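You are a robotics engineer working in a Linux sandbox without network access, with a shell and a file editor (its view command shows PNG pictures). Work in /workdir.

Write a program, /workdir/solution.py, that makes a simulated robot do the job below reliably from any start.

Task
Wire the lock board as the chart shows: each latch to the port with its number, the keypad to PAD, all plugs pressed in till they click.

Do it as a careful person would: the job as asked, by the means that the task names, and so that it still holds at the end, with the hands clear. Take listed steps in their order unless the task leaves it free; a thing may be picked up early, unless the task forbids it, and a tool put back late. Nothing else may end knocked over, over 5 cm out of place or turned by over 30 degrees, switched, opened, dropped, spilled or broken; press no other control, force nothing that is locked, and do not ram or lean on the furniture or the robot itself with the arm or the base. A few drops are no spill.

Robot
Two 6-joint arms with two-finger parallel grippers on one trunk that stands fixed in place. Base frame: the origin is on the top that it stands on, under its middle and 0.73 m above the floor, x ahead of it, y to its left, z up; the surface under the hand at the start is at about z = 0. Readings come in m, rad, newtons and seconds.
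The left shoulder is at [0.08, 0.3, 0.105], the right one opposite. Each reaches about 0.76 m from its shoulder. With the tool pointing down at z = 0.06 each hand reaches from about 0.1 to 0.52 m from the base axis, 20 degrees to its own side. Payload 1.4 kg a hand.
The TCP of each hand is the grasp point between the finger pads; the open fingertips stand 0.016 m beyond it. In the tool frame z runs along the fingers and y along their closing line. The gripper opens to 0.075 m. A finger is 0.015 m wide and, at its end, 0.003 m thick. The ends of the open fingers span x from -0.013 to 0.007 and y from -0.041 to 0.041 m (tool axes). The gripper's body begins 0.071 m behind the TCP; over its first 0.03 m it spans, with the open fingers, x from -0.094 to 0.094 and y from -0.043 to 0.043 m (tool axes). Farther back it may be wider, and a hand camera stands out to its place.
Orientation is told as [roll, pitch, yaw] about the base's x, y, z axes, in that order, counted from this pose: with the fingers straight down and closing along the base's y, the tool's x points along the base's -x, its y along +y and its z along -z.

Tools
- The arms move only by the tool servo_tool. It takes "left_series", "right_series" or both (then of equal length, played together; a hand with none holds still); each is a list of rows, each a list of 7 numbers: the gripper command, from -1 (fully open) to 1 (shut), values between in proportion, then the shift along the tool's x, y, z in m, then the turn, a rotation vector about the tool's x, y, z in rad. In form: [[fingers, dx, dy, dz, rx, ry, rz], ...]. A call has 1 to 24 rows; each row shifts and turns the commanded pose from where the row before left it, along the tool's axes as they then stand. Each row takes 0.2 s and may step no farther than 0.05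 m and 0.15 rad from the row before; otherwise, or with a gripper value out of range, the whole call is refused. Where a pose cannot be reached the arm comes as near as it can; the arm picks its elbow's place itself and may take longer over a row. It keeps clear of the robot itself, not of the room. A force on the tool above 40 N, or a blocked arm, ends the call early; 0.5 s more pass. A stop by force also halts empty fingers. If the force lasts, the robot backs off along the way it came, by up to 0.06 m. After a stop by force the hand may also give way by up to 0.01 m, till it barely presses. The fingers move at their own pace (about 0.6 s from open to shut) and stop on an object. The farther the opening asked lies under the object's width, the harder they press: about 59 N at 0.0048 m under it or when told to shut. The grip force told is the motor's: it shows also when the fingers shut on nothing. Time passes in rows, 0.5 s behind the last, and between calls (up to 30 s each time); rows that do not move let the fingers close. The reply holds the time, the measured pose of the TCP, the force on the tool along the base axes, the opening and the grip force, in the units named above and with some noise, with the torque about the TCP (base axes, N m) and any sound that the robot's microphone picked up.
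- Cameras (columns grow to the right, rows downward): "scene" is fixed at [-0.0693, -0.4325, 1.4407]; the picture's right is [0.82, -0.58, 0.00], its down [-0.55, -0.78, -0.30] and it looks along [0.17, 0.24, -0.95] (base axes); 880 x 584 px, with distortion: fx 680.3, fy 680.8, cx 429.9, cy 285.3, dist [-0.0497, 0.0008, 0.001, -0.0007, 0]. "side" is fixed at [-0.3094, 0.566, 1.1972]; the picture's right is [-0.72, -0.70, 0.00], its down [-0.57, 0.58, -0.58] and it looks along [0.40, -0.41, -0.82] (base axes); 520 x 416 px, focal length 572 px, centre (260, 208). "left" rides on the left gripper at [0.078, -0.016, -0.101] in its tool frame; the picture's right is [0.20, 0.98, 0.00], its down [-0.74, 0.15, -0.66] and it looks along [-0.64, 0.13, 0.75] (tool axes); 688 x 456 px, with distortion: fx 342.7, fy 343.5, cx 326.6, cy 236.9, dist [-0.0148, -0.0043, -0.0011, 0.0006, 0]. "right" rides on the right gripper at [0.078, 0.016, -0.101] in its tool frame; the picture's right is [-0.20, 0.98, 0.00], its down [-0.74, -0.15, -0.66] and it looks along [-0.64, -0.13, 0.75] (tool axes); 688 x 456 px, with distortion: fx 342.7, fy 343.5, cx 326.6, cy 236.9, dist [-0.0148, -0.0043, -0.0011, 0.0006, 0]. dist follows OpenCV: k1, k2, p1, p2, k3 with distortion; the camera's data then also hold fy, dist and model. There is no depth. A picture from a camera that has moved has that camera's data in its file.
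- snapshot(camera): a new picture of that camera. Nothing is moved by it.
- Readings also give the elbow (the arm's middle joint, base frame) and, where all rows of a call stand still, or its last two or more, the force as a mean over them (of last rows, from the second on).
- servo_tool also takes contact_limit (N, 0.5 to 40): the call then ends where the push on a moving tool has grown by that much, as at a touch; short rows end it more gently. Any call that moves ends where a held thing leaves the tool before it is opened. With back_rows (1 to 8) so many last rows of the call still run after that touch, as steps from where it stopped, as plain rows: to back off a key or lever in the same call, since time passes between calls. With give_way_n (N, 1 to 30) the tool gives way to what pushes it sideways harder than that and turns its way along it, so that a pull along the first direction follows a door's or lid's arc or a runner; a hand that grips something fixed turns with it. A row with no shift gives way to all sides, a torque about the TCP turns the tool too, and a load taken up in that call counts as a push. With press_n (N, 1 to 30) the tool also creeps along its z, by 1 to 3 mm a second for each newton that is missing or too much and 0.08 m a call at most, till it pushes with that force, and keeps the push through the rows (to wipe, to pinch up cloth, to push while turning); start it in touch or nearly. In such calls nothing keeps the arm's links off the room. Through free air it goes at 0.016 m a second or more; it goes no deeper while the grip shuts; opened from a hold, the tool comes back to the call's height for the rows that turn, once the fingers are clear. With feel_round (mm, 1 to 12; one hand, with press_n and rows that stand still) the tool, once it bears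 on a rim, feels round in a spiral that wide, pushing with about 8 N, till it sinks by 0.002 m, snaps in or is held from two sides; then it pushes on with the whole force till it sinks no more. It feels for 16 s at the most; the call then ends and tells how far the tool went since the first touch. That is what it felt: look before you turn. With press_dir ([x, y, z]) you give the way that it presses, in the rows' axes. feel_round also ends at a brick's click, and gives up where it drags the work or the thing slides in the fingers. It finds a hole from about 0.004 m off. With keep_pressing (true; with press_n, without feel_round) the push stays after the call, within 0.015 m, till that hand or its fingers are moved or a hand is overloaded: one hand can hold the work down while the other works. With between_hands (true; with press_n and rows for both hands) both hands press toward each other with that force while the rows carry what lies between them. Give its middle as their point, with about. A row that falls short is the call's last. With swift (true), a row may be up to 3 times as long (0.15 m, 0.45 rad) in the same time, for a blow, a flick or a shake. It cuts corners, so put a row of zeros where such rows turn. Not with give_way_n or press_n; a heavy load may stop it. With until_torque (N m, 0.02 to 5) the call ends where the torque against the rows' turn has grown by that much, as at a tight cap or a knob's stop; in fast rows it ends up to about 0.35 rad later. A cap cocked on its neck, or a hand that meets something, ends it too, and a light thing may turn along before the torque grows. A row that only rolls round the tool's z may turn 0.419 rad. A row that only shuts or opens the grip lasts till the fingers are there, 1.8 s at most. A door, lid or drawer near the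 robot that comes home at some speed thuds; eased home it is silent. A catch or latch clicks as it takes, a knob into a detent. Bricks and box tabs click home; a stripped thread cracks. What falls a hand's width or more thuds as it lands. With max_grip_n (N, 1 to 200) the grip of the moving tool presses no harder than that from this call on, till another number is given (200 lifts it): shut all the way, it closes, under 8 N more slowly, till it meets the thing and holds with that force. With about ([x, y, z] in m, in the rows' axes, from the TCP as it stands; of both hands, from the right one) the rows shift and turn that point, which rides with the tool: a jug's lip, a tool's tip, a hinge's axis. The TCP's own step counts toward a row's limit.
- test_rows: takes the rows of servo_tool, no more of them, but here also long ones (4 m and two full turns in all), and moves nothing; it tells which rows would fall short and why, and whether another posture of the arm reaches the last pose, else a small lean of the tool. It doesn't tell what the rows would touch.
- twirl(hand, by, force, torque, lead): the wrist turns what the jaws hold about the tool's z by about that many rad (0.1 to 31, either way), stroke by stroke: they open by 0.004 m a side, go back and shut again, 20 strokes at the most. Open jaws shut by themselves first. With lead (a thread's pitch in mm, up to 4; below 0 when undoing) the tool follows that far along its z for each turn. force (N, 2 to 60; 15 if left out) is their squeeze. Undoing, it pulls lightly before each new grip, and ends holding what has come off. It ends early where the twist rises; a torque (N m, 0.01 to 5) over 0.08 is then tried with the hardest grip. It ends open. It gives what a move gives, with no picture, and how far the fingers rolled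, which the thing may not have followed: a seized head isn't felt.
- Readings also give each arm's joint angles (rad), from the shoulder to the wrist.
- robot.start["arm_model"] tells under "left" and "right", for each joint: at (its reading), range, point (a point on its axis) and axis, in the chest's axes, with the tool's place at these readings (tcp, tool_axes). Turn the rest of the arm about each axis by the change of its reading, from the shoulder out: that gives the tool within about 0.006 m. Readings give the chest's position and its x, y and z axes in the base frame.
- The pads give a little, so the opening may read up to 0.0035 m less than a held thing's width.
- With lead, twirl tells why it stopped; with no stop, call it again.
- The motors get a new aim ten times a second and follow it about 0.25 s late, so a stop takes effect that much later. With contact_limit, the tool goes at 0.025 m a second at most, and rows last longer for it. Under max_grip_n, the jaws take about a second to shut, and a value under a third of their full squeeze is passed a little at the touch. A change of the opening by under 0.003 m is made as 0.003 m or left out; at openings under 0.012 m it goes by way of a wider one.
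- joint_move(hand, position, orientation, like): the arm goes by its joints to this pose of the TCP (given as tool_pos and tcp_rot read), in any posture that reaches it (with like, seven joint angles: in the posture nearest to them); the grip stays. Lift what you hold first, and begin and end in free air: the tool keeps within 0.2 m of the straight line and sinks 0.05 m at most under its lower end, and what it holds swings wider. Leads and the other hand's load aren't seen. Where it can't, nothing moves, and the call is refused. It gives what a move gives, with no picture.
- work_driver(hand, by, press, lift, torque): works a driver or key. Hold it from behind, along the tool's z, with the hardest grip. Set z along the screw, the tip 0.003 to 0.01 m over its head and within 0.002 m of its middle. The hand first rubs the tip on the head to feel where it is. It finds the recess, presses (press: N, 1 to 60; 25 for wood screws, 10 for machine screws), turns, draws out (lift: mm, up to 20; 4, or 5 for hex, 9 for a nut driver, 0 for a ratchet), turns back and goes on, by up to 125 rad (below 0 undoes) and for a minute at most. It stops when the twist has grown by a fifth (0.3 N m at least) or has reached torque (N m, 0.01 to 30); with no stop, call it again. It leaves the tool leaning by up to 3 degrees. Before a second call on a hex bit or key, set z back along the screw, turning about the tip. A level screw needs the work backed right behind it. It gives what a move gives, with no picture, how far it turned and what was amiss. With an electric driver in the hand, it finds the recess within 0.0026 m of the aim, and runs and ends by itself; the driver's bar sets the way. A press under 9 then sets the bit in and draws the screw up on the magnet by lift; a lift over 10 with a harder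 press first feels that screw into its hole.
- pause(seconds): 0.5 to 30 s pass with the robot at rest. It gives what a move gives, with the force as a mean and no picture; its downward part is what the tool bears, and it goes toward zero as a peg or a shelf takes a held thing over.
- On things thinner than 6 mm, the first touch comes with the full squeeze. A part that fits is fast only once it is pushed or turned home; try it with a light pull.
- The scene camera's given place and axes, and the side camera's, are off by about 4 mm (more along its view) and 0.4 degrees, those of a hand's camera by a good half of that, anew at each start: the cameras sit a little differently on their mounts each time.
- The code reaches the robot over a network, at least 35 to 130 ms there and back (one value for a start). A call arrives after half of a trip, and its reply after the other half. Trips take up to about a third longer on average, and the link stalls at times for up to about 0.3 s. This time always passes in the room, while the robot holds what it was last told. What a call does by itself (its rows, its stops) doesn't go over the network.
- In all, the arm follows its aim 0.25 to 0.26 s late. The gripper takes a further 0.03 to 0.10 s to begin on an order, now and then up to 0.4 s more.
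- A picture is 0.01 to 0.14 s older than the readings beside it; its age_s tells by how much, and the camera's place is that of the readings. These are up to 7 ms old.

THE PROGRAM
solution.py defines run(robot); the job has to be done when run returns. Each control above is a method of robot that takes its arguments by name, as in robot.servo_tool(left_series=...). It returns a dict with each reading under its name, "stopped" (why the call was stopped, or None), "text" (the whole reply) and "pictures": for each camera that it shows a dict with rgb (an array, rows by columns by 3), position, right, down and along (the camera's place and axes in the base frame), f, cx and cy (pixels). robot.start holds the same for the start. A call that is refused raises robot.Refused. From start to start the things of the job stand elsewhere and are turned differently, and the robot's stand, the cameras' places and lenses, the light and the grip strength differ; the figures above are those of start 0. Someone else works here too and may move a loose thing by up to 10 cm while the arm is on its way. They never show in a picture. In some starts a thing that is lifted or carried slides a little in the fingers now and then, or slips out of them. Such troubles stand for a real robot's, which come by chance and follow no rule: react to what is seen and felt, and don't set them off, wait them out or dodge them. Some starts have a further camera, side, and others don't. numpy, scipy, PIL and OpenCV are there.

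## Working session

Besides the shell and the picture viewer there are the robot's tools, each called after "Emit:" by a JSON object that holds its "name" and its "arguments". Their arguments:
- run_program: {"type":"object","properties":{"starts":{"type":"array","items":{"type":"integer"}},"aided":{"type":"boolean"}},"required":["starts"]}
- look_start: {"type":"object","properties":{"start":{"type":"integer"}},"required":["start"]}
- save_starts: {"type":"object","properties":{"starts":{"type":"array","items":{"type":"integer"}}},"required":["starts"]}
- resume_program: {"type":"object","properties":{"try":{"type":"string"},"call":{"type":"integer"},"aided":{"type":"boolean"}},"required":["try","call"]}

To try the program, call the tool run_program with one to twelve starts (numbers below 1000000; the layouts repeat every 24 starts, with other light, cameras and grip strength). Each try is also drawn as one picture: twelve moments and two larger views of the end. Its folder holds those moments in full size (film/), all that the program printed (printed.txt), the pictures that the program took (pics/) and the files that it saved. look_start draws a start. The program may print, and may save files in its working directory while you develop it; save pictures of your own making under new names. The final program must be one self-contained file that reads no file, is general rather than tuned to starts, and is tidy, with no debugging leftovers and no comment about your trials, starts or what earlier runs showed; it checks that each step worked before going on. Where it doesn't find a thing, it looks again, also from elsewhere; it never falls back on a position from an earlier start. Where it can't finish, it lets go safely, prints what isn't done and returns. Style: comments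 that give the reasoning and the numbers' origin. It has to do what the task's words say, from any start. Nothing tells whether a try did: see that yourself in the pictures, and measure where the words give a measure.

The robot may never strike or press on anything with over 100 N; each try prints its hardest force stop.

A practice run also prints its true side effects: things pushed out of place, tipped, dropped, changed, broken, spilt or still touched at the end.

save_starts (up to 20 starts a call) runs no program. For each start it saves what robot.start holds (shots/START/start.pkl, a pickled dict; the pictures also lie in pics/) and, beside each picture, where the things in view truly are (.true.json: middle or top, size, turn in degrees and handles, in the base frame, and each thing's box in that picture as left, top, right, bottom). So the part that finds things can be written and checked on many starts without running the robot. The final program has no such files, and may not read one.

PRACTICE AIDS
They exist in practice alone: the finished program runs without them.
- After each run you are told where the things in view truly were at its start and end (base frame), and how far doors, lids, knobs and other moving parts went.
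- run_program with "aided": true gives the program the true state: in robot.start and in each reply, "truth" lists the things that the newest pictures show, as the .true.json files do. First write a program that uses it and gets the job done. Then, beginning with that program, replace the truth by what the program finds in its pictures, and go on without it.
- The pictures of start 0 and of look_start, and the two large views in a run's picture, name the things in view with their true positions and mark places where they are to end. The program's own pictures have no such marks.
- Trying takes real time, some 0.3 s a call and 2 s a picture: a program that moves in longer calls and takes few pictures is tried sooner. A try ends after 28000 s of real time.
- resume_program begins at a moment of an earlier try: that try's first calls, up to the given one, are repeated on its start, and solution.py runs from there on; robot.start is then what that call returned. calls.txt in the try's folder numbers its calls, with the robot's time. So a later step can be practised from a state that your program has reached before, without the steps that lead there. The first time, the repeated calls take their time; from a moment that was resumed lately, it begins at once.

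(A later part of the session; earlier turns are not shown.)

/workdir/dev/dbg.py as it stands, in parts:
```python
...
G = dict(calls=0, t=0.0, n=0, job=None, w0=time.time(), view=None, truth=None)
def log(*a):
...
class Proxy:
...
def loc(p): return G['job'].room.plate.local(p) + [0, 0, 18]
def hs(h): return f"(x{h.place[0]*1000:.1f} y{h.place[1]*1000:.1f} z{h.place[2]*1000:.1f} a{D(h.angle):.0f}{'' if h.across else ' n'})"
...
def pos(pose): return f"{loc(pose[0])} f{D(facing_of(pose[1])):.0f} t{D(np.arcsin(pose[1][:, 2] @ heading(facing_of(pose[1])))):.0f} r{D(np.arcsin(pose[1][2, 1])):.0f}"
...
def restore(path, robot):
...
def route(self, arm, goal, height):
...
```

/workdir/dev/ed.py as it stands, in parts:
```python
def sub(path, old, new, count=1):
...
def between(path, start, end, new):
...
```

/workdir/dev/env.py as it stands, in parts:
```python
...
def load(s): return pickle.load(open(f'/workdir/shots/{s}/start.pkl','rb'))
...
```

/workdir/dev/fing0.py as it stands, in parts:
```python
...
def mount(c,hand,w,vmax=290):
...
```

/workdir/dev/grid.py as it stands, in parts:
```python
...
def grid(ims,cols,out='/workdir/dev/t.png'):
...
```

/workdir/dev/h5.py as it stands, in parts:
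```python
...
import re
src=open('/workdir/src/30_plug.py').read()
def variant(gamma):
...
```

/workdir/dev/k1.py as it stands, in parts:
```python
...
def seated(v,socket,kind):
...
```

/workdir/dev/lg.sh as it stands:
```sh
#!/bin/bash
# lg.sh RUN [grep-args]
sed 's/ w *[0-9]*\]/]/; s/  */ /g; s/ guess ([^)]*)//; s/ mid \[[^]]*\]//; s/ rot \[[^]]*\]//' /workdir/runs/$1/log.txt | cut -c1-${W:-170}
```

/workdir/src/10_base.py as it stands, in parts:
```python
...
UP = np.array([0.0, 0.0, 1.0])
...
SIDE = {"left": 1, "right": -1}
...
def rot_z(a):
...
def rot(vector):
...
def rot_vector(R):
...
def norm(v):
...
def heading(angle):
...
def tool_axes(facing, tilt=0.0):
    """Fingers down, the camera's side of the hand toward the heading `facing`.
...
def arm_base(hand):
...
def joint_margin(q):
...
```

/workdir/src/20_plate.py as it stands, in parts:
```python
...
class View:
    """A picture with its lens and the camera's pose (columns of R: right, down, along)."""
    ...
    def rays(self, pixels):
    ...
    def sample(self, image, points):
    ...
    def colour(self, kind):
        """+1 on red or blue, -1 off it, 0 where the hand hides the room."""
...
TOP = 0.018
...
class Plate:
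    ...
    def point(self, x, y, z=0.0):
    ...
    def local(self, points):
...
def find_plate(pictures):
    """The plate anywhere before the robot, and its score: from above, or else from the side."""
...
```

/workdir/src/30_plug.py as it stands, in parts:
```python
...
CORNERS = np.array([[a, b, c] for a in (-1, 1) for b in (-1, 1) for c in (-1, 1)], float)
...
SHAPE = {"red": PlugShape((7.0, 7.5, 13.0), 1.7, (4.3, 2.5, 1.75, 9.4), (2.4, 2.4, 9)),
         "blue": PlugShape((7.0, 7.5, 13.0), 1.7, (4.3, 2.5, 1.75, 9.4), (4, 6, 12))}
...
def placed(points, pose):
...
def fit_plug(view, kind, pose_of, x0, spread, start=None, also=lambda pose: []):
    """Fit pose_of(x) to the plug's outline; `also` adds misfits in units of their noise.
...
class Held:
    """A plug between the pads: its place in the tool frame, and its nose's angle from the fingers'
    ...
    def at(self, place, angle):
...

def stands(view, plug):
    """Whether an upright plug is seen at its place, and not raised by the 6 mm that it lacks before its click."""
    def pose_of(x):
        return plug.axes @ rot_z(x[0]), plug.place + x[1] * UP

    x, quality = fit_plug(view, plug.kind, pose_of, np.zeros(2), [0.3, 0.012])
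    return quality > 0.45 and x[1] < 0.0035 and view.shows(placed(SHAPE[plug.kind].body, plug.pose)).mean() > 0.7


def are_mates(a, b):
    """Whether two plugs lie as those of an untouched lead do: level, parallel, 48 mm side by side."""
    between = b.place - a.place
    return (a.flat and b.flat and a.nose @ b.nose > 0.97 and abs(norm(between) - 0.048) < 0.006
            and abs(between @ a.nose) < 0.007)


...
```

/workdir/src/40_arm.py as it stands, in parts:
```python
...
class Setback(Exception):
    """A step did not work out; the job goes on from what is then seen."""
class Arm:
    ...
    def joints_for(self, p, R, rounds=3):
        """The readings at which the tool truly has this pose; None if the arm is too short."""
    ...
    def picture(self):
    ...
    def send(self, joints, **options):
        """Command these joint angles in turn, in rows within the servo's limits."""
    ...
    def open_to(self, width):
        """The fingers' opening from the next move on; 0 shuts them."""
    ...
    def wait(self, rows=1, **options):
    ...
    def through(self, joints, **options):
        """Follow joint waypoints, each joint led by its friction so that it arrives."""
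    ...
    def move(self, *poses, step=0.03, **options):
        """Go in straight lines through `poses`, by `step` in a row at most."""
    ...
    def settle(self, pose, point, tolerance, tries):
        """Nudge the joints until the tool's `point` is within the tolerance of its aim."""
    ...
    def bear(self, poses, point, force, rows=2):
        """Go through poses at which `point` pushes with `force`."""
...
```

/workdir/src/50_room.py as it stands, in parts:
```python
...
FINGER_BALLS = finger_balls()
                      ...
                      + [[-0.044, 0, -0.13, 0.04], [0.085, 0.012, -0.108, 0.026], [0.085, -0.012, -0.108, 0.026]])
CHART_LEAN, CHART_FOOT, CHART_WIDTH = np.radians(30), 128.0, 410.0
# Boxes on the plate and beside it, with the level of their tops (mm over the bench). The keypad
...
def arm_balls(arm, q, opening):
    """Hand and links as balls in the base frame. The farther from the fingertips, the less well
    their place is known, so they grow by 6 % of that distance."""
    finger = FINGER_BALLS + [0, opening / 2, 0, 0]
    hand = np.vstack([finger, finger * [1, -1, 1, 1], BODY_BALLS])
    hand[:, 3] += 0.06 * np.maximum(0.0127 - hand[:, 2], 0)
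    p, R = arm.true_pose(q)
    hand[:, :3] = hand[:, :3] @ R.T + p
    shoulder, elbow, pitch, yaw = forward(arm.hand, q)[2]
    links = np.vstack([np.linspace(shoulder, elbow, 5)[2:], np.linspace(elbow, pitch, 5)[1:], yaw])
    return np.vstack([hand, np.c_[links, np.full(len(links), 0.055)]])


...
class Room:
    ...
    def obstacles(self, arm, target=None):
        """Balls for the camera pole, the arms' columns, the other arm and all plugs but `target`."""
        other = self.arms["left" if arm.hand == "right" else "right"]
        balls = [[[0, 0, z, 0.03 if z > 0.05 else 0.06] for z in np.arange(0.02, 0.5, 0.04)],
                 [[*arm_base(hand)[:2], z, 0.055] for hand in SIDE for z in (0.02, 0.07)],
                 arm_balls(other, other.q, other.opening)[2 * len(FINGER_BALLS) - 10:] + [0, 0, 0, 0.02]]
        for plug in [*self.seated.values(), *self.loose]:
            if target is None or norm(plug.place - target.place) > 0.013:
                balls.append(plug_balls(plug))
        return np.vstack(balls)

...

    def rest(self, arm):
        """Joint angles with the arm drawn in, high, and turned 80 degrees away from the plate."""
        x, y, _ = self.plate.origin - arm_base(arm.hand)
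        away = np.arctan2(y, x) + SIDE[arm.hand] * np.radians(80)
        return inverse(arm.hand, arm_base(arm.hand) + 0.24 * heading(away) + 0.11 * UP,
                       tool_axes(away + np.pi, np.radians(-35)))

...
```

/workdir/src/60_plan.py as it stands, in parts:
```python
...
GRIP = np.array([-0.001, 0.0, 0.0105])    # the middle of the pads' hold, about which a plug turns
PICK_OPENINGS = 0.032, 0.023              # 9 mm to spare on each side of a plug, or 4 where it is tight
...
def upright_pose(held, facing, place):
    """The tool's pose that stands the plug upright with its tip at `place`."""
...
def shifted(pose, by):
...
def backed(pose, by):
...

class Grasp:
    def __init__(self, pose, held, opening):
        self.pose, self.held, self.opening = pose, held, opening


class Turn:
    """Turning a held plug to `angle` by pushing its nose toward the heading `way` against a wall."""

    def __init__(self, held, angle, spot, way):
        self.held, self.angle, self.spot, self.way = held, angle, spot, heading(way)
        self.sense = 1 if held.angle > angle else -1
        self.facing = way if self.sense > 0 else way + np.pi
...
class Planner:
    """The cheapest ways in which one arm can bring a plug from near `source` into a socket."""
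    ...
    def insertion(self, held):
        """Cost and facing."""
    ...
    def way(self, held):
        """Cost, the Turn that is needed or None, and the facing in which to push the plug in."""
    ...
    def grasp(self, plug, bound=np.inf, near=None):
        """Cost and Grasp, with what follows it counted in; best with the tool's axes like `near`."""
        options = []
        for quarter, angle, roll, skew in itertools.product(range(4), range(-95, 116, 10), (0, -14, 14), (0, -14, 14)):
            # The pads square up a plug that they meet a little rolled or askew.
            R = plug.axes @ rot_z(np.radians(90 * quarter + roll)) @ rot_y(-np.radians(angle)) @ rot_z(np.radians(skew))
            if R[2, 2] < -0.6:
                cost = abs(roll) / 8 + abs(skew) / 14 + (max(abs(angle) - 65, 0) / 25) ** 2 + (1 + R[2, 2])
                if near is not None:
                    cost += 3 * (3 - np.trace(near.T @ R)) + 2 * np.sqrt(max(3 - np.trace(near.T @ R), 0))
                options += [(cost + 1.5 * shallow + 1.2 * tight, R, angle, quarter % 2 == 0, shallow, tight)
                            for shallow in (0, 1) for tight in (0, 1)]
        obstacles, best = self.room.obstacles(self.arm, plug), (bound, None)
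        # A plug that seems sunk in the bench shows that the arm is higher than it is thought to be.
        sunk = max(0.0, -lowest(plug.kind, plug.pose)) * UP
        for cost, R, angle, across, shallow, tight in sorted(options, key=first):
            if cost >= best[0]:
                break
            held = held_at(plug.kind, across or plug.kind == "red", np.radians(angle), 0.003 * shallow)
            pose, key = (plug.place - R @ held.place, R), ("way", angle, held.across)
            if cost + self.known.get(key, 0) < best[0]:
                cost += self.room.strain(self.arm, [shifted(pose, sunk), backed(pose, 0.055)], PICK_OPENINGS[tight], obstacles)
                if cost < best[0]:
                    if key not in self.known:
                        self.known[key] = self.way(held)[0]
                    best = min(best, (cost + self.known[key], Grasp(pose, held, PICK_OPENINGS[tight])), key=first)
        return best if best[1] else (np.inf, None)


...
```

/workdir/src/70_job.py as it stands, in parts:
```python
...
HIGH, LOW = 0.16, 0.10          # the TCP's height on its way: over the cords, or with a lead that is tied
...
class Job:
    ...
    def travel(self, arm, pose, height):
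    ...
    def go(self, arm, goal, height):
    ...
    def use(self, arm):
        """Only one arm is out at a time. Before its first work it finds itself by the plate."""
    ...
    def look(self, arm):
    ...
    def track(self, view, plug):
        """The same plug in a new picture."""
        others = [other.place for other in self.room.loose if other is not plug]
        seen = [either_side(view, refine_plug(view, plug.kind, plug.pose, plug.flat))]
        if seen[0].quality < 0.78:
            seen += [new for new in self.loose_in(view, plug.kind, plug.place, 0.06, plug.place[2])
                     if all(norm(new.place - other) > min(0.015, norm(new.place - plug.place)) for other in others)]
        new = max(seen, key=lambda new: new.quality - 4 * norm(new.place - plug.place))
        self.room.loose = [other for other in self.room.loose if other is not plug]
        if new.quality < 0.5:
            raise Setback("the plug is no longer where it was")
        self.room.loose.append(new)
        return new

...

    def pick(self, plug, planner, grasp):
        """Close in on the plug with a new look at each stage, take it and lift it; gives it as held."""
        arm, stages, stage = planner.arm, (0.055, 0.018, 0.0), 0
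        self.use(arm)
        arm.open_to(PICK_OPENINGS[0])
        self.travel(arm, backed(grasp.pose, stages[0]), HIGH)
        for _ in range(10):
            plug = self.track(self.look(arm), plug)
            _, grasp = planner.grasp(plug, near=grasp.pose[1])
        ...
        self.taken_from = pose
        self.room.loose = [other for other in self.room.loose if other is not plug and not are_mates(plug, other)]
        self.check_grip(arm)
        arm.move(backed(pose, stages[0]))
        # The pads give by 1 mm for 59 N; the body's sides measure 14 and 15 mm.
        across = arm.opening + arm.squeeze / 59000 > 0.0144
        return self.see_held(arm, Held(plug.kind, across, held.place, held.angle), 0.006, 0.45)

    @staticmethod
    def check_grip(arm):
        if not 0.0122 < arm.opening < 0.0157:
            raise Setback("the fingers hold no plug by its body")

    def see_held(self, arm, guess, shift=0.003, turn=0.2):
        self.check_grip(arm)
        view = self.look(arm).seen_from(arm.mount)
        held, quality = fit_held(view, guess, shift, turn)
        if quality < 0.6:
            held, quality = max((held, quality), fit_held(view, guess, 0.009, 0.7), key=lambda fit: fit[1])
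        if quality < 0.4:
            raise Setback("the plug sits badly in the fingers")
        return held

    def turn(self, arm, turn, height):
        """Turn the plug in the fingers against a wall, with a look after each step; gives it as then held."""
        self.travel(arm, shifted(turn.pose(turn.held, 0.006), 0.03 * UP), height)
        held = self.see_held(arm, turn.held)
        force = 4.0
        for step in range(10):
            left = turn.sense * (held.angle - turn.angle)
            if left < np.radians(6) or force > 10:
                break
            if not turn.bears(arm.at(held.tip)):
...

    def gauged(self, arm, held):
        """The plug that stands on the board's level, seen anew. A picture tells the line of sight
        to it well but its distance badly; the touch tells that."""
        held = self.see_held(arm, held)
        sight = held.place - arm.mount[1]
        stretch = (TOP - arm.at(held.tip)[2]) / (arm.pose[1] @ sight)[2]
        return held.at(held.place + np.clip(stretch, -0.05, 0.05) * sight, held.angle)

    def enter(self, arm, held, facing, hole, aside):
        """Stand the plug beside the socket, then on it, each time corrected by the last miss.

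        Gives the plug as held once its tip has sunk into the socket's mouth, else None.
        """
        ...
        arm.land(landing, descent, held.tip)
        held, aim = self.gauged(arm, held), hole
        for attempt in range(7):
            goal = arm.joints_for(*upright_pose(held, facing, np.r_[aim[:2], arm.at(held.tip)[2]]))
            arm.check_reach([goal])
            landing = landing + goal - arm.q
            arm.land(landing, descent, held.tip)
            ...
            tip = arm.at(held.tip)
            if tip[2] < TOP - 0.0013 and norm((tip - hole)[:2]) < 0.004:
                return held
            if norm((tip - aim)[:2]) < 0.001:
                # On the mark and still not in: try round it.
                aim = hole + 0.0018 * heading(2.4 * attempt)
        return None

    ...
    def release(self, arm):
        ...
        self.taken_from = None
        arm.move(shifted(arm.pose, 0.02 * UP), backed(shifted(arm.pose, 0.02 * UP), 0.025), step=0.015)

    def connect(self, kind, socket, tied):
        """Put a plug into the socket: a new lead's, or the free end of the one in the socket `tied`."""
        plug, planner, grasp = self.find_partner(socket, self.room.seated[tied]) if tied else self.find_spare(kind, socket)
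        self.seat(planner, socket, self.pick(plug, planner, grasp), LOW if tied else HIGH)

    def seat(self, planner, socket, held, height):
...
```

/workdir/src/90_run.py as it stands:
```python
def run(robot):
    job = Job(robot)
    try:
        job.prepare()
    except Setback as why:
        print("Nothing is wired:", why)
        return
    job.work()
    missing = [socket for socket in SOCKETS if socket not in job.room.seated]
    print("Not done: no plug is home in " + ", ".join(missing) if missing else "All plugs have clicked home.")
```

```bash
cd /workdir; mkdir -p bak; cp -r src bak/src_027; cat dev/ed.py; cd dev; cat > e.py <<'E'
from ed import *
# --- room: the robot's own body
sub('src/50_room.py', "links = np.vstack([np.linspace(shoulder, elbow, 5)[2:],", "links = np.vstack([np.linspace(shoulder, elbow, 5)[3:],")
sub('src/50_room.py', """        balls = [[[0, 0, z, 0.03 if z > 0.05 else 0.06] for z in np.arange(0.02, 0.5, 0.04)],
                 [[*arm_base(hand)[:2], z, 0.055] for hand in SIDE for z in (0.02, 0.07)],
                 arm_balls(other, other.q, other.opening)[2 * len(FINGER_BALLS) - 10:] + [0, 0, 0, 0.02]]
""", """        balls = [TRUNK_BALLS, arm_balls(other, other.q, other.opening)[2 * len(FINGER_BALLS) - 10:] + [0, 0, 0, 0.02]]
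""")
sub('src/50_room.py', '"""Balls for the camera pole, the arms\' columns, the other arm and all plugs but `target`."""', '"""Balls for the trunk, the other arm and all plugs but `target`."""')
sub('src/50_room.py', "CHART_LEAN, CHART_FOOT", """# The camera pole and the arms' feet and columns, as wide as test_rows keeps the hand off them.
TRUNK_BALLS = np.array([[0, 0, 0.01, 0.065]] + [[0, 0, z, 0.03] for z in np.arange(0.06, 0.5, 0.04)]
                       + [[0.06, s * y, z, r] for s in (1, -1) for y, z, r in (
                           (0.3, 0.105, 0.066), (0.3, 0.05, 0.058), (0.23, 0, 0.058), (0.3, 0, 0.058), (0.37, 0, 0.058))])
CHART_LEAN, CHART_FOOT""")
# --- planner: wider skew
sub('src/60_plan.py', "itertools.product(range(4), range(-95, 116, 10), (0, -14, 14), (0, -14, 14)):", "itertools.product(range(4), range(-95, 116, 10), (0, -14, 14), range(-28, 29, 14)):")
sub('src/60_plan.py', "for shallow in (0, 1) for tight in (0, 1)]", "for shallow in (0, 1) for tight in range(1 + (abs(skew) < 20))]")
sub('src/60_plan.py', """class Grasp:
    def __init__(self, pose, held, opening):
        self.pose, self.held, self.opening = pose, held, opening
""", """class Grasp:
    def __init__(self, plug, axes, held, opening):
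        self.plug, self.axes, self.held, self.opening = plug, axes, held, opening

    def pose(self, plug):
        return plug.place - self.axes @ self.held.place, self.axes

    def suits(self, plug):
        \"\"\"Whether a new sight of the plug differs from the one planned for by no more than its noise.\"\"\"
        return norm(plug.place - self.plug.place) < 0.007 and plug.nose @ self.plug.nose > 0.985
""")
sub('src/60_plan.py', "Grasp(pose, held, PICK_OPENINGS[tight])", "Grasp(plug, R, held, PICK_OPENINGS[tight])")
between('src/70_job.py', "    def pick(self, plug, planner, grasp):", "    @staticmethod\n    def check_grip", '''    def approach(self, planner, grasp):
        """Close in on a plug with a new look at each stage; gives the Grasp as revised, and its pose."""
        arm, plug = planner.arm, grasp.plug
        self.use(arm)
        arm.open_to(PICK_OPENINGS[0])
        self.travel(arm, backed(grasp.pose(plug), 0.055), HIGH)
        near = 0                                # how many looks were taken from just over the plug
        for looks in range(8):
            plug = self.track(self.look(arm), plug)
            if not looks or not grasp.suits(plug):
                grasp = planner.grasp(plug, near=grasp.axes)[1] or grasp
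            if not grasp.suits(plug):
                raise Setback("the plug can't be taken as it lies")
            pose = grasp.pose(plug)
            turn = norm(rot_vector(arm.pose[1].T @ pose[1]))
            off = norm((pose[1].T @ (arm.at(GRIP) - pose[0]) - GRIP)[:2]) + 0.015 * turn
            if off > (0.016 if near else 0.025) or turn > 0.6:
                arm.move(backed(arm.pose, 0.02))
                self.travel(arm, backed(pose, 0.055), LOW)
                near = 0
            elif near and off < grasp.opening / 2 - 0.0085 + 0.002 * (near - 1):
                return grasp, pose
            else:
                arm.open_to(grasp.opening)
                arm.move(*[backed(pose, by) for by in ((0.018,) if near else (0.03, 0.018))], step=0.012)
                near += 1
        raise Setback("the plug keeps moving")

    def pick(self, planner, grasp):
        """Take a plug and lift it, out of its socket if it is in one; gives it as held."""
        arm, room = planner.arm, self.room
        grasp, pose = self.approach(planner, grasp)
        arm.move(backed(pose, 0.012), pose, step=0.012)
        arm.settle(pose, GRIP, 0.002, 1)
        arm.open_to(0)
        arm.wait(max_grip_n=200)
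        self.taken_from = pose
        room.loose = [other for other in room.loose
                      if norm(other.place - arm.at(GRIP)) > 0.015 and not are_mates(grasp.plug, other)]
        self.check_grip(arm)
        if grasp.plug in room.seated.values():
            # It comes out at 9 N.
            arm.bear([shifted(pose, 0.012 * UP)], grasp.held.tip, 13 * UP, 4)
            room.seated = {socket: plug for socket, plug in room.seated.items() if plug is not grasp.plug}
            arm.heard = ""
        arm.move(backed(pose, 0.055))
        # The pads give by 1 mm for 59 N; the body's sides measure 14 and 15 mm.
        across = arm.opening + arm.squeeze / 59000 > 0.0144
        return self.see_held(arm, Held(planner.kind, across, grasp.held.place, grasp.held.angle), 0.006, 0.45)

''')
sub('src/70_job.py', '''        """The same plug in a new picture."""
''', '''        """The same plug in a new picture."""
        if plug in self.room.seated.values():
            return plug
''')
sub('src/70_job.py', "self.seat(planner, socket, self.pick(plug, planner, grasp), LOW if tied else HIGH)", "self.seat(planner, socket, self.pick(planner, grasp), LOW if tied else HIGH)")
# --- turn: stop early once the plug has slid far
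sub('src/70_job.py', """            if left < np.radians(6) or force > 10:
""", """            # The farther the plug has slid, the less the pads hold it, and a last step may push it out.
            if left < np.radians(6 if norm(held.place - GRIP) < 0.007 else 14) or force > 10:
""")
# --- gauge and search
between('src/70_job.py', "    def gauged(self, arm, held):", "    def enter(", '''    def gauged(self, arm, held):
        """The plug that stands on the board's level, seen anew.

        A picture tells the line of sight to it well but its distance only to 1.5 mm. Weighed
        against the arm's 0.7 mm in height, a tip that seems 1 mm too high is 1 mm farther off.
        """
        held = self.see_held(arm, held)
        sight, down = (held.place - arm.mount[1]) / norm(held.place - arm.mount[1]), -arm.pose[1][2]
        high = np.clip(arm.at(held.tip)[2] - TOP, -0.006, 0.006)
        return held.at(held.place + high * (sight + (1 - sight @ down) * down), held.angle)

''')
sub('src/70_job.py', """        held, aim = self.gauged(arm, held), hole
        for attempt in range(7):
""", """        held, aim = self.gauged(arm, held), hole
        # What is left in doubt is mostly the distance from the camera, so the search runs that way.
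        search = iter([(-2.5, 0), (2.5, 0), (0, 2.2), (0, -2.2), (-4.5, 0), (4.5, 0)] * 2)
        for attempt in range(9):
""")
sub('src/70_job.py', """            if tip[2] < TOP - 0.0013 and norm((tip - hole)[:2]) < 0.004:
                return held
            if norm((tip - aim)[:2]) < 0.001:
                # On the mark and still not in: try round it.
                aim = hole + 0.0018 * heading(2.4 * attempt)
""", """            if tip[2] < TOP - 0.0009 and norm((tip - hole)[:2]) < 0.006:
                return held
            if norm((tip - aim)[:2]) < 0.0013:
                aim = hole + rot_z(facing)[:, :2] @ next(search) / 1000
""")
# --- release: rise clear of the cords first
sub('src/70_job.py', """        arm.move(shifted(arm.pose, 0.02 * UP), backed(shifted(arm.pose, 0.02 * UP), 0.025), step=0.015)
""", """        arm.move(shifted(arm.pose, 0.02 * UP), backed(shifted(arm.pose, 0.02 * UP), 0.025), step=0.015)
        # A cord may be looped round the fingers. It slips off as they rise, but not once they are wide open.
        arm.through([self.room.raised(arm, HIGH - 0.02)])
""")
sub('src/50_room.py', "    def rest(self, arm):", '''    @staticmethod
    def raised(arm, height):
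        """Joint angles with the TCP straight over its place; the hand leans outward as far as that takes."""
        p, R = arm.pose
        axis = np.cross(p - arm_base(arm.hand), UP)
        options = [arm.joints_for(np.r_[p[:2], max(p[2], height)], rot(lean * axis / norm(axis)) @ R)
                   for lean in np.arange(0, 0.9, 0.1)]
        return next((q for q in options if joint_margin(q) > 0), arm.q)

    def rest(self, arm):''')
# --- stands
between('src/30_plug.py', "def stands(view, plug):", "def are_mates", '''def stands(view, plug):
    """Whether an upright plug's colour fills its place, and it is not raised by the 6 mm of its click."""
    def pose_of(x):
        return plug.axes @ rot_z(x[0]), plug.place + x[1] * UP

    x, quality = fit_plug(view, plug.kind, pose_of, np.zeros(2), [0.3, 0.012])
    core = placed(np.array([CORNERS * SHAPE[plug.kind].half * [a, a, b] for a in (0.1, 0.5) for b in (0.2, 0.6)]), plug.pose)
    return view.sample(view.colour(plug.kind), core).mean() > 0.55 and not (quality > 0.45 and x[1] > 0.0035)


''')
E
python3 e.py; cd ..; grep -n "grasp.pose\|\.pose)" dev/dbg.py | cut -c1-200
```

```text
def sub(path, old, new, count=1):
    p='/workdir/'+path; s=open(p).read()
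    assert s.count(old)>=1, (path, old[:60])
    assert count!=1 or s.count(old)==1, ('many', path, old[:60])
    open(p,'w').write(s.replace(old,new))
def between(path, start, end, new):
    p='/workdir/'+path; s=open(p).read()
    i=s.index(start); j=s.index(end,i) if end else len(s)
    open(p,'w').write(s[:i]+new+s[j:])
48:                     opening=arm.opening, truth=G['truth'], error=arm.error.copy(), q=arm.q, command=arm.command, plate=(G['job'].room.plate.origin, G['job'].room.plate.yaw), pose=arm.pose), open(f
53:    log(f"  v{G['n']} {self.hand} {pos(self.pose)} marks {n} d{(self.at(GRIP) - p0) * 1000}", f"TIP {loc(self.at(G['tip']))}" if G.get('tip') is not None else "")
101:wrap_method(Job, "best_of", after=lambda s, r, plugs, *a: log(f"  best of {len(plugs)}: {r[0]:.1f}", *((ps(r[1]), r[2].arm.hand, pos(r[3].pose)) if r[1] else ())))
106:wrap_method(Planner, "grasp", after=lambda s, r, plug, *a, **k: k.get("near") is not None and log(f"    grasp {r[0]:.1f}", *((pos(r[1].pose), hs(r[1].held), r[1].opening) if r[1] else ())))
```

```bash
cd /workdir/dev; sed -i 's/pos(r\[3\].pose))/pos(r[3].pose(r[1])))/; s/pos(r\[1\].pose), hs/pos(r[1].pose(plug)), hs/' dbg.py; cat > x_lay.py <<'E'
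def hanging(arm, place, roll_like):
    az=np.arctan2(*(place-arm_base(arm.hand))[1::-1]); best=(-9,None)
    for pitch in range(20,91,5):
        for roll in (np.sign(roll_like)*1.7,):
            for sgn in (1,-1):
                R=tool_axes(az+np.pi,-np.radians(pitch))@rot_z(sgn*1.7)
                q=arm.joints_for(place,R)
                if q is not None and np.sign(q[6])==np.sign(roll_like) and joint_margin(q)>0.08: return q
def truth(robot,tag):
    r=robot.snapshot(camera='scene'); pics=[r['pictures']['scene']['rgb']]
    cv2.imwrite(f"{tag}.png",pics[0][...,::-1])
    if 'side' in robot.start['pictures']: cv2.imwrite(f"{tag}s.png",robot.snapshot(camera='side')['pictures']['side']['rgb'][...,::-1])
    log(tag,"; ".join(f"{loc(np.array(t['centre']))} hd{t['yaw']-90:.0f} tl{t['tilt']}" for t in r['truth'] if t['name']=='red plug' and loc(np.array(t['centre']))[1]<120))
def run(robot):
    robot=Proxy(robot); job=G['job']=restore('/workdir/runs/027_start10/cp0141.pkl',robot)
    arm=job.arms['right']; room=job.room
    truth(robot,'a0')
    plug=room.seated['latch 2']
    planner=Planner(room,arm,'red','latch 2',plug.source)
    cost,grasp=planner.grasp(plug); log(cost,pos(grasp.pose(plug)),hs(grasp.held))
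    held=job.pick(planner,grasp)
    for n,(x,y) in enumerate([(70,-290),(0,0),(70,-290),(-40,-250)]):
        T=room.plate.point(x,y,-18)
        _,facing=planner.insertion(held)
        end=arm.joints_for(*upright_pose(held,facing,planner.hole+0.03*UP))
        q=hanging(arm,T+0.39*UP,end[6]); log('q',np.round(q,2).tolist(),'end',np.round(end,2).tolist())
        here=arm.pose[0]*[1,1,0]
        q0=hanging(arm,(here+T)/2+0.39*UP,end[6])
        arm.through(room.route(arm,q0,0)[0]); arm.through(room.route(arm,q,0)[0]); log('TCP',loc(arm.pose[0]), 'T',x,y)
        truth(robot,f'b{n}'); arm.wait(5); truth(robot,f'c{n}'); job.look(arm)
        q2=hanging(arm,T+0.31*UP,end[6])
        arm.through(room.route(arm,q2,0)[0]); truth(robot,f'd{n}')
        job.go(arm,end,0); truth(robot,f'e{n}')
        held=job.see_held(arm,held)
    # a pose that falls short
    arm.through([room.raised(arm,0.15)])
    job.go(arm,np.array([0.45,-0.76,0,2.42,1.05,1.7,-0.67]),HIGH)
    arm.send([np.array([0.42,-0.77,0,2.41,1.06,1.71,-0.17])]); log(arm.reply['text'],list(arm.reply), np.round(arm.q,3).tolist())
    arm.wait(2); log(arm.reply['text'][:300], np.round(arm.q,3).tolist())
    arm.send([np.array([0.45,-0.66,0,2.42,1.05,1.7,-0.67])]); log(arm.reply['text'][:300], np.round(arm.q,3).tolist())
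E
cd ..; python3 dev/mk.py 0 - dev/x_lay.py
```

```text
2193 lines
```

Emit:
{"name": "resume_program", "arguments": {"try": "027_start10", "call": 141, "aided": true}}

```text
start 10: the program ran to its end; ended at 297 s after 59 calls; force stops 0; side effects: lock plug5b is still touched; picture: runs/030_start10/film.png
truly, at the start (base frame, m): red lead middle [0.227, 0.368, 0.003]; red plug middle [0.215, 0.272, 0.007], turned 7.0 degrees; red plug middle [0.263, 0.278, 0.007], turned 7.0 degrees; red lead middle [0.235, -0.446, 0.005]; red plug middle [0.264, -0.354, 0.007], turned 178.0 degrees; red plug middle [0.217, -0.35, 0.007], turned 176.0 degrees; red lead middle [0.338, 0.372, 0.003]; red plug middle [0.309, 0.279, 0.007], turned -4.0 degrees; red plug middle [0.357, 0.276, 0.007], turned -4.0 degrees; red lead middle [0.317, -0.42, 0.003]; red plug middle [0.358, -0.332, 0.007], turned 169.0 degrees; red plug middle [0.31, -0.323, 0.007], turned 169.0 degrees; red lead middle [0.494, 0.317, 0.003]; red plug middle [0.458, 0.228, 0.007], turned -8.0 degrees; red plug middle [0.505, 0.221, 0.007], turned -8.0 degrees; red lead middle [0.484, -0.438, 0.003]
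truly, at the end (base frame, m): red lead middle [0.227, 0.368, 0.003]; red plug middle [0.215, 0.272, 0.007], turned 7.0 degrees; red plug middle [0.263, 0.278, 0.007], turned 7.0 degrees; red lead middle [0.27, -0.177, 0.018]; red plug middle [0.259, -0.265, 0.012], turned -2.0 degrees; red plug middle [0.278, -0.275, 0.009], turned 3.0 degrees; red lead middle [0.338, 0.372, 0.003]; red plug middle [0.309, 0.279, 0.007], turned -4.0 degrees; red plug middle [0.357, 0.276, 0.007], turned -4.0 degrees; red lead middle [0.317, -0.419, 0.003]; red plug middle [0.358, -0.331, 0.007], turned 169.0 degrees; red plug middle [0.31, -0.323, 0.007], turned 170.0 degrees; red lead middle [0.494, 0.317, 0.003]; red plug middle [0.458, 0.228, 0.007], turned -8.0 degrees; red plug middle [0.505, 0.221, 0.007], turned -8.0 degrees; red lead middle [0.296, -0.229, 0.068]
```

```bash
cd /workdir; W=420 dev/lg.sh 030_start10; ls runs/030_start10
```

```text
[ 142 0.0] a0 [-157. -232. 12.] hd-92 tl72; [-138. -242. 9.] hd-87 tl80; [ -58. -299. 7.] hd79 tl90; [-106. -290. 7.] hd80 tl90
[ 142 0.0] 1.3059604015631865 [ 58.8 -148.2 39.9] f150 t-15 r0 (x-1.3 y0.0 z9.5 a15)
[ 144 237.6] v47 right [ 44.6 -140.8 94.2] f150 t-15 r-0 marks 4 d[-0. 0.5 0.2] 
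[ 144 237.6] track r[ 62. -150. 31.] hd0 tl0 y0.0 q1.00 
[ 144 237.6] grasp 1.3 [ 58.8 -148.2 39.9] f150 t-15 r0 (x-1.3 y0.0 z9.5 a15) 0.032
[ 146 239.4] v48 right [ 55.7 -146.3 60. ] f150 t-15 r-0 marks 4 d[0. 0.1 0.3] 
[ 146 239.4] track r[ 62. -150. 31.] hd0 tl0 y0.0 q1.00 
[ 149 243.6] !! servo_tool heard pop stopped None
[ 149 243.6] bear [ 0. 0. 13.] aim [ 62. -150. 21.] got [ 80.3 -144.8 61.1] F [-1. 0.4 -1.8]
[ 151 244.4] v49 right [ 45. -141.9 94.2] f150 t-15 r-0 marks 5 d[-0. -1.3 -0.2] 
[ 151 244.4] held (x-2.7 y0.1 z10.7 a19) q0.87 open 14.1/56.8 tip [ 48.2 -143.6 62.6] 
[ 151 244.4] q [-0.25, 0.15, 0.0, 0.89, 1.25, 1.42, 1.59] end [0.28, 0.48, 0.0, 1.39, 1.04, 1.8, 0.79]
[ 153 248.6] TCP [ 67.4 -288.1 391.8] T 70 -290
[ 154 248.6] b0 [-157. -232. 12.] hd-92 tl72; [-138. -242. 9.] hd-87 tl80; [ -58. -299. 7.] hd79 tl90; [-106. -290. 7.] hd80 tl90
[ 156 250.4] c0 [-157. -232. 12.] hd-92 tl72; [-138. -242. 9.] hd-87 tl80; [ -58. -299. 7.] hd79 tl90; [-106. -290. 7.] hd80 tl90
[ 157 250.4] v50 right [ 67.4 -288.1 391.7] f75 t9 r49 marks 0 d[0. 0. 0.] 
[ 159 251.9] d0 [-157. -232. 12.] hd-92 tl72; [-138. -242. 9.] hd-87 tl80; [ -58. -299. 7.] hd79 tl90; [-106. -290. 7.] hd80 tl90
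[ 161 255.3] e0 [-157. -232. 12.] hd-92 tl72; [-138. -242. 9.] hd-87 tl80; [ -58. -299. 7.] hd79 tl90; [-106. -290. 7.] hd80 tl90
[ 162 255.3] v51 right [ 56.2 -147.1 81.4] f150 t-19 r0 marks 3 d[-1.4 -0.8 -1.3] 
[ 162 255.3] held (x-2.4 y0.2 z10.4 a17) q0.86 open 14.1/57.4 tip [ 62. -150.1 50.4] 
[ 162 255.3] q [0.48, 0.2, 0.0, 0.82, 1.26, 1.44, 1.61] end [0.27, 0.51, 0.0, 1.34, 1.08, 1.78, 0.79]
[ 164 259.9] TCP [ 2.9 1.2 391.3] T 0 0
[ 165 259.9] b1 [-157. -232. 12.] hd-92 tl72; [-138. -242. 9.] hd-87 tl80; [ -58. -299. 7.] hd79 tl90; [-106. -290. 7.] hd80 tl90
[ 167 261.7] c1 [-157. -232. 12.] hd-92 tl72; [-138. -242. 9.] hd-87 tl80; [ -58. -299. 7.] hd79 tl90; [-106. -290. 7.] hd80 tl90
[ 168 261.7] v52 right [ 2.1 1.1 390.3] f116 t9 r49 marks 17 d[-0.8 -0.2 -1.2] 
[ 170 263.5] d1 [-157. -232. 12.] hd-92 tl72; [-138. -242. 9.] hd-87 tl80; [ -58. -299. 7.] hd79 tl90; [-106. -290. 7.] hd80 tl90
[ 172 265.9] e1 [-157. -232. 12.] hd-92 tl72; [-138. -242. 9.] hd-87 tl80; [ -58. -299. 7.] hd79 tl90; [-106. -290. 7.] hd80 tl90
[ 173 265.9] v53 right [ 56. -144. 83.5] f150 t-17 r0 marks 5 d[-0.3 2. 0.9] 
[ 173 265.9] held (x-2.4 y0.2 z10.3 a16) q0.87 open 14.1/57.0 tip [ 60.8 -146.5 52.4] 
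[ 173 265.9] q [-0.25, 0.15, 0.0, 0.89, 1.24, 1.42, 1.59] end [0.26, 0.52, 0.0, 1.33, 1.09, 1.77, 0.78]
[ 175 270.5] TCP [ 71.2 -291.4 387.8] T 70 -290
[ 176 270.5] b2 [-157. -232. 12.] hd-92 tl72; [-138. -242. 9.] hd-87 tl80; [ -58. -299. 7.] hd79 tl90; [-106. -290. 7.] hd80 tl90
[ 178 272.3] c2 [-157. -232. 12.] hd-92 tl72; [-138. -242. 9.] hd-87 tl80; [ -58. -299. 7.] hd79 tl90; [-106. -290. 7.] hd80 tl90
[ 179 272.3] v54 right [ 71.1 -291.6 388.1] f75 t9 r49 marks 0 d[0. 0. 0.] 
[ 181 274.0] d2 [-157. -232. 12.] hd-92 tl72; [-138. -242. 9.] hd-87 tl80; [ -58. -299. 7.] hd79 tl90; [-106. -290. 7.] hd80 tl90
[ 183 277.4] e2 [-157. -232. 12.] hd-92 tl72; [-138. -242. 9.] hd-87 tl80; [ -58. -299. 7.] hd79 tl90; [-106. -290. 7.] hd80 tl90
[ 184 277.4] v55 right [ 57.3 -149. 80.2] f150 t-17 r-0 marks 3 d[ 0.2 -0.2 -0.1] 
[ 184 277.4] held (x-2.1 y0.3 z9.9 a16) q0.85 open 14.1/56.5 tip [ 61.8 -151.4 49.3] 
[ 184 277.4] q [-0.24, -0.14, 0.0, 1.08, 1.44, 1.36, 1.51] end [0.26, 0.53, 0.0, 1.32, 1.11, 1.76, 0.78]
[ 186 281.8] TCP [ -45.5 -248.5 389.4] T -40 -250
[ 187 281.8] b3 [-157. -232. 12.] hd-92 tl72; [-138. -242. 9.] hd-87 tl80; [ -58. -299. 7.] hd79 tl90; [-106. -290. 7.] hd80 tl90
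[ 189 283.5] c3 [-157. -232. 12.] hd-92 tl72; [-138. -242. 9.] hd-87 tl80; [ -58. -299. 7.] hd79 tl90; [-106. -290. 7.] hd80 tl90
[ 190 283.5] v56 right [ -46.3 -248. 389.5] f83 t8 r44 marks 5 d[-0.8 0.6 0.1] 
[ 192 284.9] d3 [-157. -232. 12.] hd-92 tl72; [-138. -242. 9.] hd-87 tl80; [ -58. -299. 7.] hd79 tl90; [-106. -290. 7.] hd80 tl90
[ 194 288.1] e3 [-157. -232. 12.] hd-92 tl72; [-138. -242. 9.] hd-87 tl80; [ -58. -298. 7.] hd79 tl90; [-106. -290. 7.] hd80 tl90
[ 195 288.1] v57 right [ 57.5 -148. 80.2] f150 t-16 r0 marks 3 d[-0. -0.4 0.5] 
[ 195 288.1] held (x-1.9 y0.3 z9.7 a15) q0.87 open 14.1/57.1 tip [ 61.8 -150. 49.4] 
[ 198 294.5] time_s: 294.5
left_tool_pos: [0.2508, 0.4452, 0.2154]
left_tcp_rot: [-0.002, -0.618, 0.653]
left_ft_force: [-0.9, -0.2, 0.5]
left_wrist_torque: [0.01, -0.03, -0.01]
left_grip_width: 0.0751
left_grasp_force: 0.0
left_joint angles: [-0.651, -0.459, 0.0, 1.883, 1.1, 1.571, 0.002]
left_elbow: [-0.0171, 0.241, 0.3419]
right_tool_pos: [0.212, -0.2696, 0.1058]
right_tcp_rot: [-0.305, -0.333, 0.911]
right_ft_force: [0.0, 0.1, 0.6]
right_wrist_torque: [0.0, 0.05, 0.05]
right_grip_width: 0.0141
right_grasp_force: 57.2
right_joint angles: [0.461, -0.757, 0.0, 2.407, 1.063, 1.705, -0.428]
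right_elbow: [-0.0838, -0.3719, 0.2969]
right hand out of reach, approached as far as the arm can: row 3 (row 3: the arm would meet the robot's body; short by 0.004 m and 0.14 rad)
right joints allow a turn about the tool's z of: [0.0, -1.571]
chest position: [-0.0001, -0.0001, 0.1049]
chest axes: [[1.0, 0.0, 0.0], [0.0, 1.0, 0.0], [0.0, 0.0, 1.0]] ['stopped', 'text', 'time_s', 'left_tool_pos', 'left_tcp_rot', 'left_ft_force', 'left_wrist_torque', 'left_grip_width', 'left_grasp_force', 'left_joint angles', 'left_elbow', 'right_tool_pos', 'right_tcp_rot', 'right_ft_force', 'right_wrist_torque', 'right_grip_width', 'right_grasp_force', 'right_joint angles', 'right_elbow', 'right hand out of reach, ap
[ 199 295.6] time_s: 295.6
left_tool_pos: [0.2508, 0.4452, 0.2154]
left_tcp_rot: [-0.002, -0.618, 0.653]
left_ft_force: [0.3, 0.2, -0.3]
left_mean force: [-0.18, 0.15, 0.55]
left_wrist_torque: [-0.07, -0.02, -0.01]
left_grip_width: 0.0751
left_grasp_force: 0.0
left_joint angles: [-0.651, -0.459, 0.0, 1.883, 1.1, [0.461, -0.756, 0.0, 2.406, 1.063, 1.705, -0.429]
[ 200 297.0] time_s: 297.0
left_tool_pos: [0.2507, 0.4453, 0.2154]
left_tcp_rot: [-0.001, -0.618, 0.654]
left_ft_force: [-0.6, -0.1, 0.6]
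left_wrist_torque: [-0.01, 0.04, -0.02]
left_grip_width: 0.0751
left_grasp_force: 0.1
left_joint angles: [-0.651, -0.459, 0.0, 1.883, 1.1, 1.571, 0.002]
left_elbow: [-0.0171, [0.494, -0.647, 0.0, 2.414, 1.06, 1.718, -0.899]
a0.png
b0.png
b1.png
b2.png
b3.png
c0.png
c1.png
c2.png
c3.png
calls.txt
d0.png
d1.png
d2.png
d3.png
e0.png
e1.png
e2.png
e3.png
film
film.png
log.txt
pics
printed.txt
solution.py
v
```

```bash
cd /workdir/dev; python3 - <<'E'
from env import *
ims=[]
for n in range(4):
    for t in 'bcde':
        im=cv2.imread(f'/workdir/runs/030_start10/{t}{n}.png')[0:450,330:800].copy(); cv2.putText(im,f'{t}{n}',(5,20),0,.7,(0,255,255),2); ims.append(cv2.resize(im,None,fx=.85,fy=.85,interpolation=cv2.INTER_AREA))
grid(ims,4)
E
```

```text
(no output)
```

View /workdir/dev/t.png

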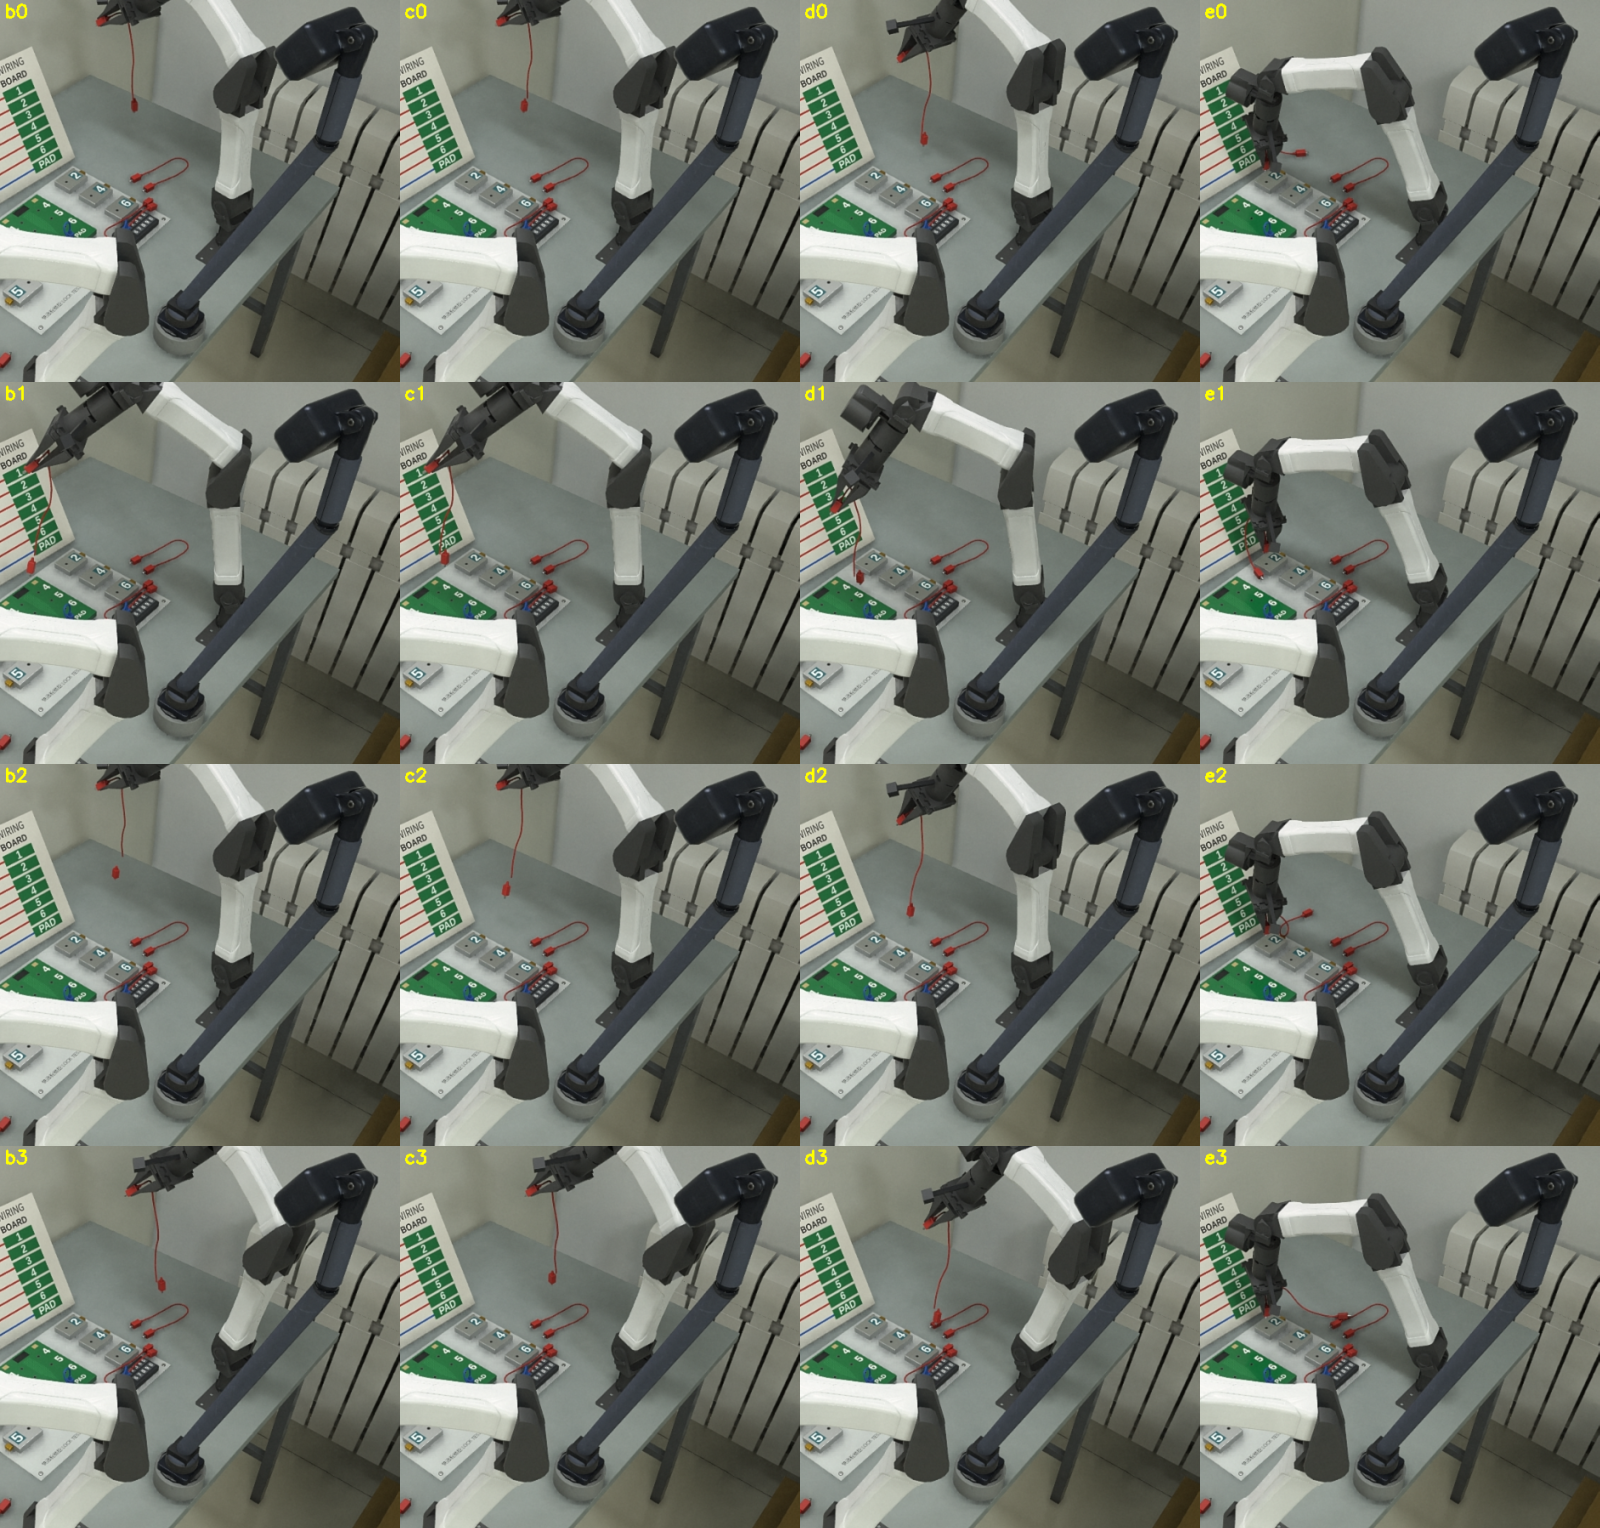

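```bash
cd /workdir/dev; python3 - <<'E'
from env import *
st=load(10); v=View(st['pictures']['scene']); print(v.t,v.R[:,2], list(st['pictures']))
pl,_=find_plate(st['pictures']); print(pl.origin)
def on(px,z):
    r=v.rays([px])[0]; return v.t+r*(z-v.t[2])/r[2]
def P(x,y,c,r): return ((x-400*c)/.85+330,(y-382*r)/.85)
np.set_printoptions(precision=0)
for name,px,z in (('e0',P(1300,153,3,0),.007),('e2',P(1308,913,3,2),.007),('e3',P(1342,1316,3,3),.015),('e1',P(1257,571,3,1),.025)):
    print(name,pl.local(on(px,z)))
for name,px in (('c0',P(524,105,1,0)),('d0',P(924,140,2,0)),('c2',P(506,888,1,2)),('d2',P(911,911,2,2)),('d3',P(936,1316,2,3)),('c3',P(552,1277,1,3)),('c1',P(445,557,1,1)),('d1',P(860,577,2,1))):
    print(name,[pl.local(on(px,z))[:2] for z in (0.02,0.04,0.06,0.1,0.12,0.14)])
E
```

```text
[-0.3533  0.7205  1.0232] [ 0.4612 -0.5408 -0.7035] ['scene', 'right', 'left', 'side']
[ 0.4153 -0.0325  0.018 ]
e0 [  83. -307.  -11.]
e2 [  79. -334.  -11.]
e3 [ -49. -313.   -3.]
e1 [  56. -110.    7.]
c0 [array([ 164., -512.]), array([ 146., -487.]), array([ 127., -462.]), array([  90., -411.]), array([  71., -386.]), array([  53., -361.])]
d0 [array([  61., -379.]), array([  44., -356.]), array([  27., -334.]), array([  -6., -288.]), array([ -22., -266.]), array([ -39., -243.])]
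c2 [array([ 144., -405.]), array([ 125., -382.]), array([ 107., -359.]), array([  71., -313.]), array([  53., -290.]), array([  34., -267.])]
d2 [array([  67., -332.]), array([  51., -310.]), array([  34., -289.]), array([   1., -246.]), array([ -16., -224.]), array([ -33., -202.])]
d3 [array([ -41., -298.]), array([ -55., -277.]), array([ -70., -256.]), array([ -99., -214.]), array([-113., -193.]), array([-128., -172.])]
c3 [array([  29., -460.]), array([  13., -436.]), array([  -3., -412.]), array([ -35., -364.]), array([ -51., -340.]), array([ -67., -315.])]
c1 [array([ 119., -135.]), array([ 101., -117.]), array([  83., -100.]), array([ 48., -64.]), array([ 30., -46.]), array([ 13., -29.])]
d1 [array([  39., -102.]), array([ 23., -85.]), array([  7., -68.]), array([-25., -34.]), array([-41., -17.]), array([-57.,  -0.])]
```

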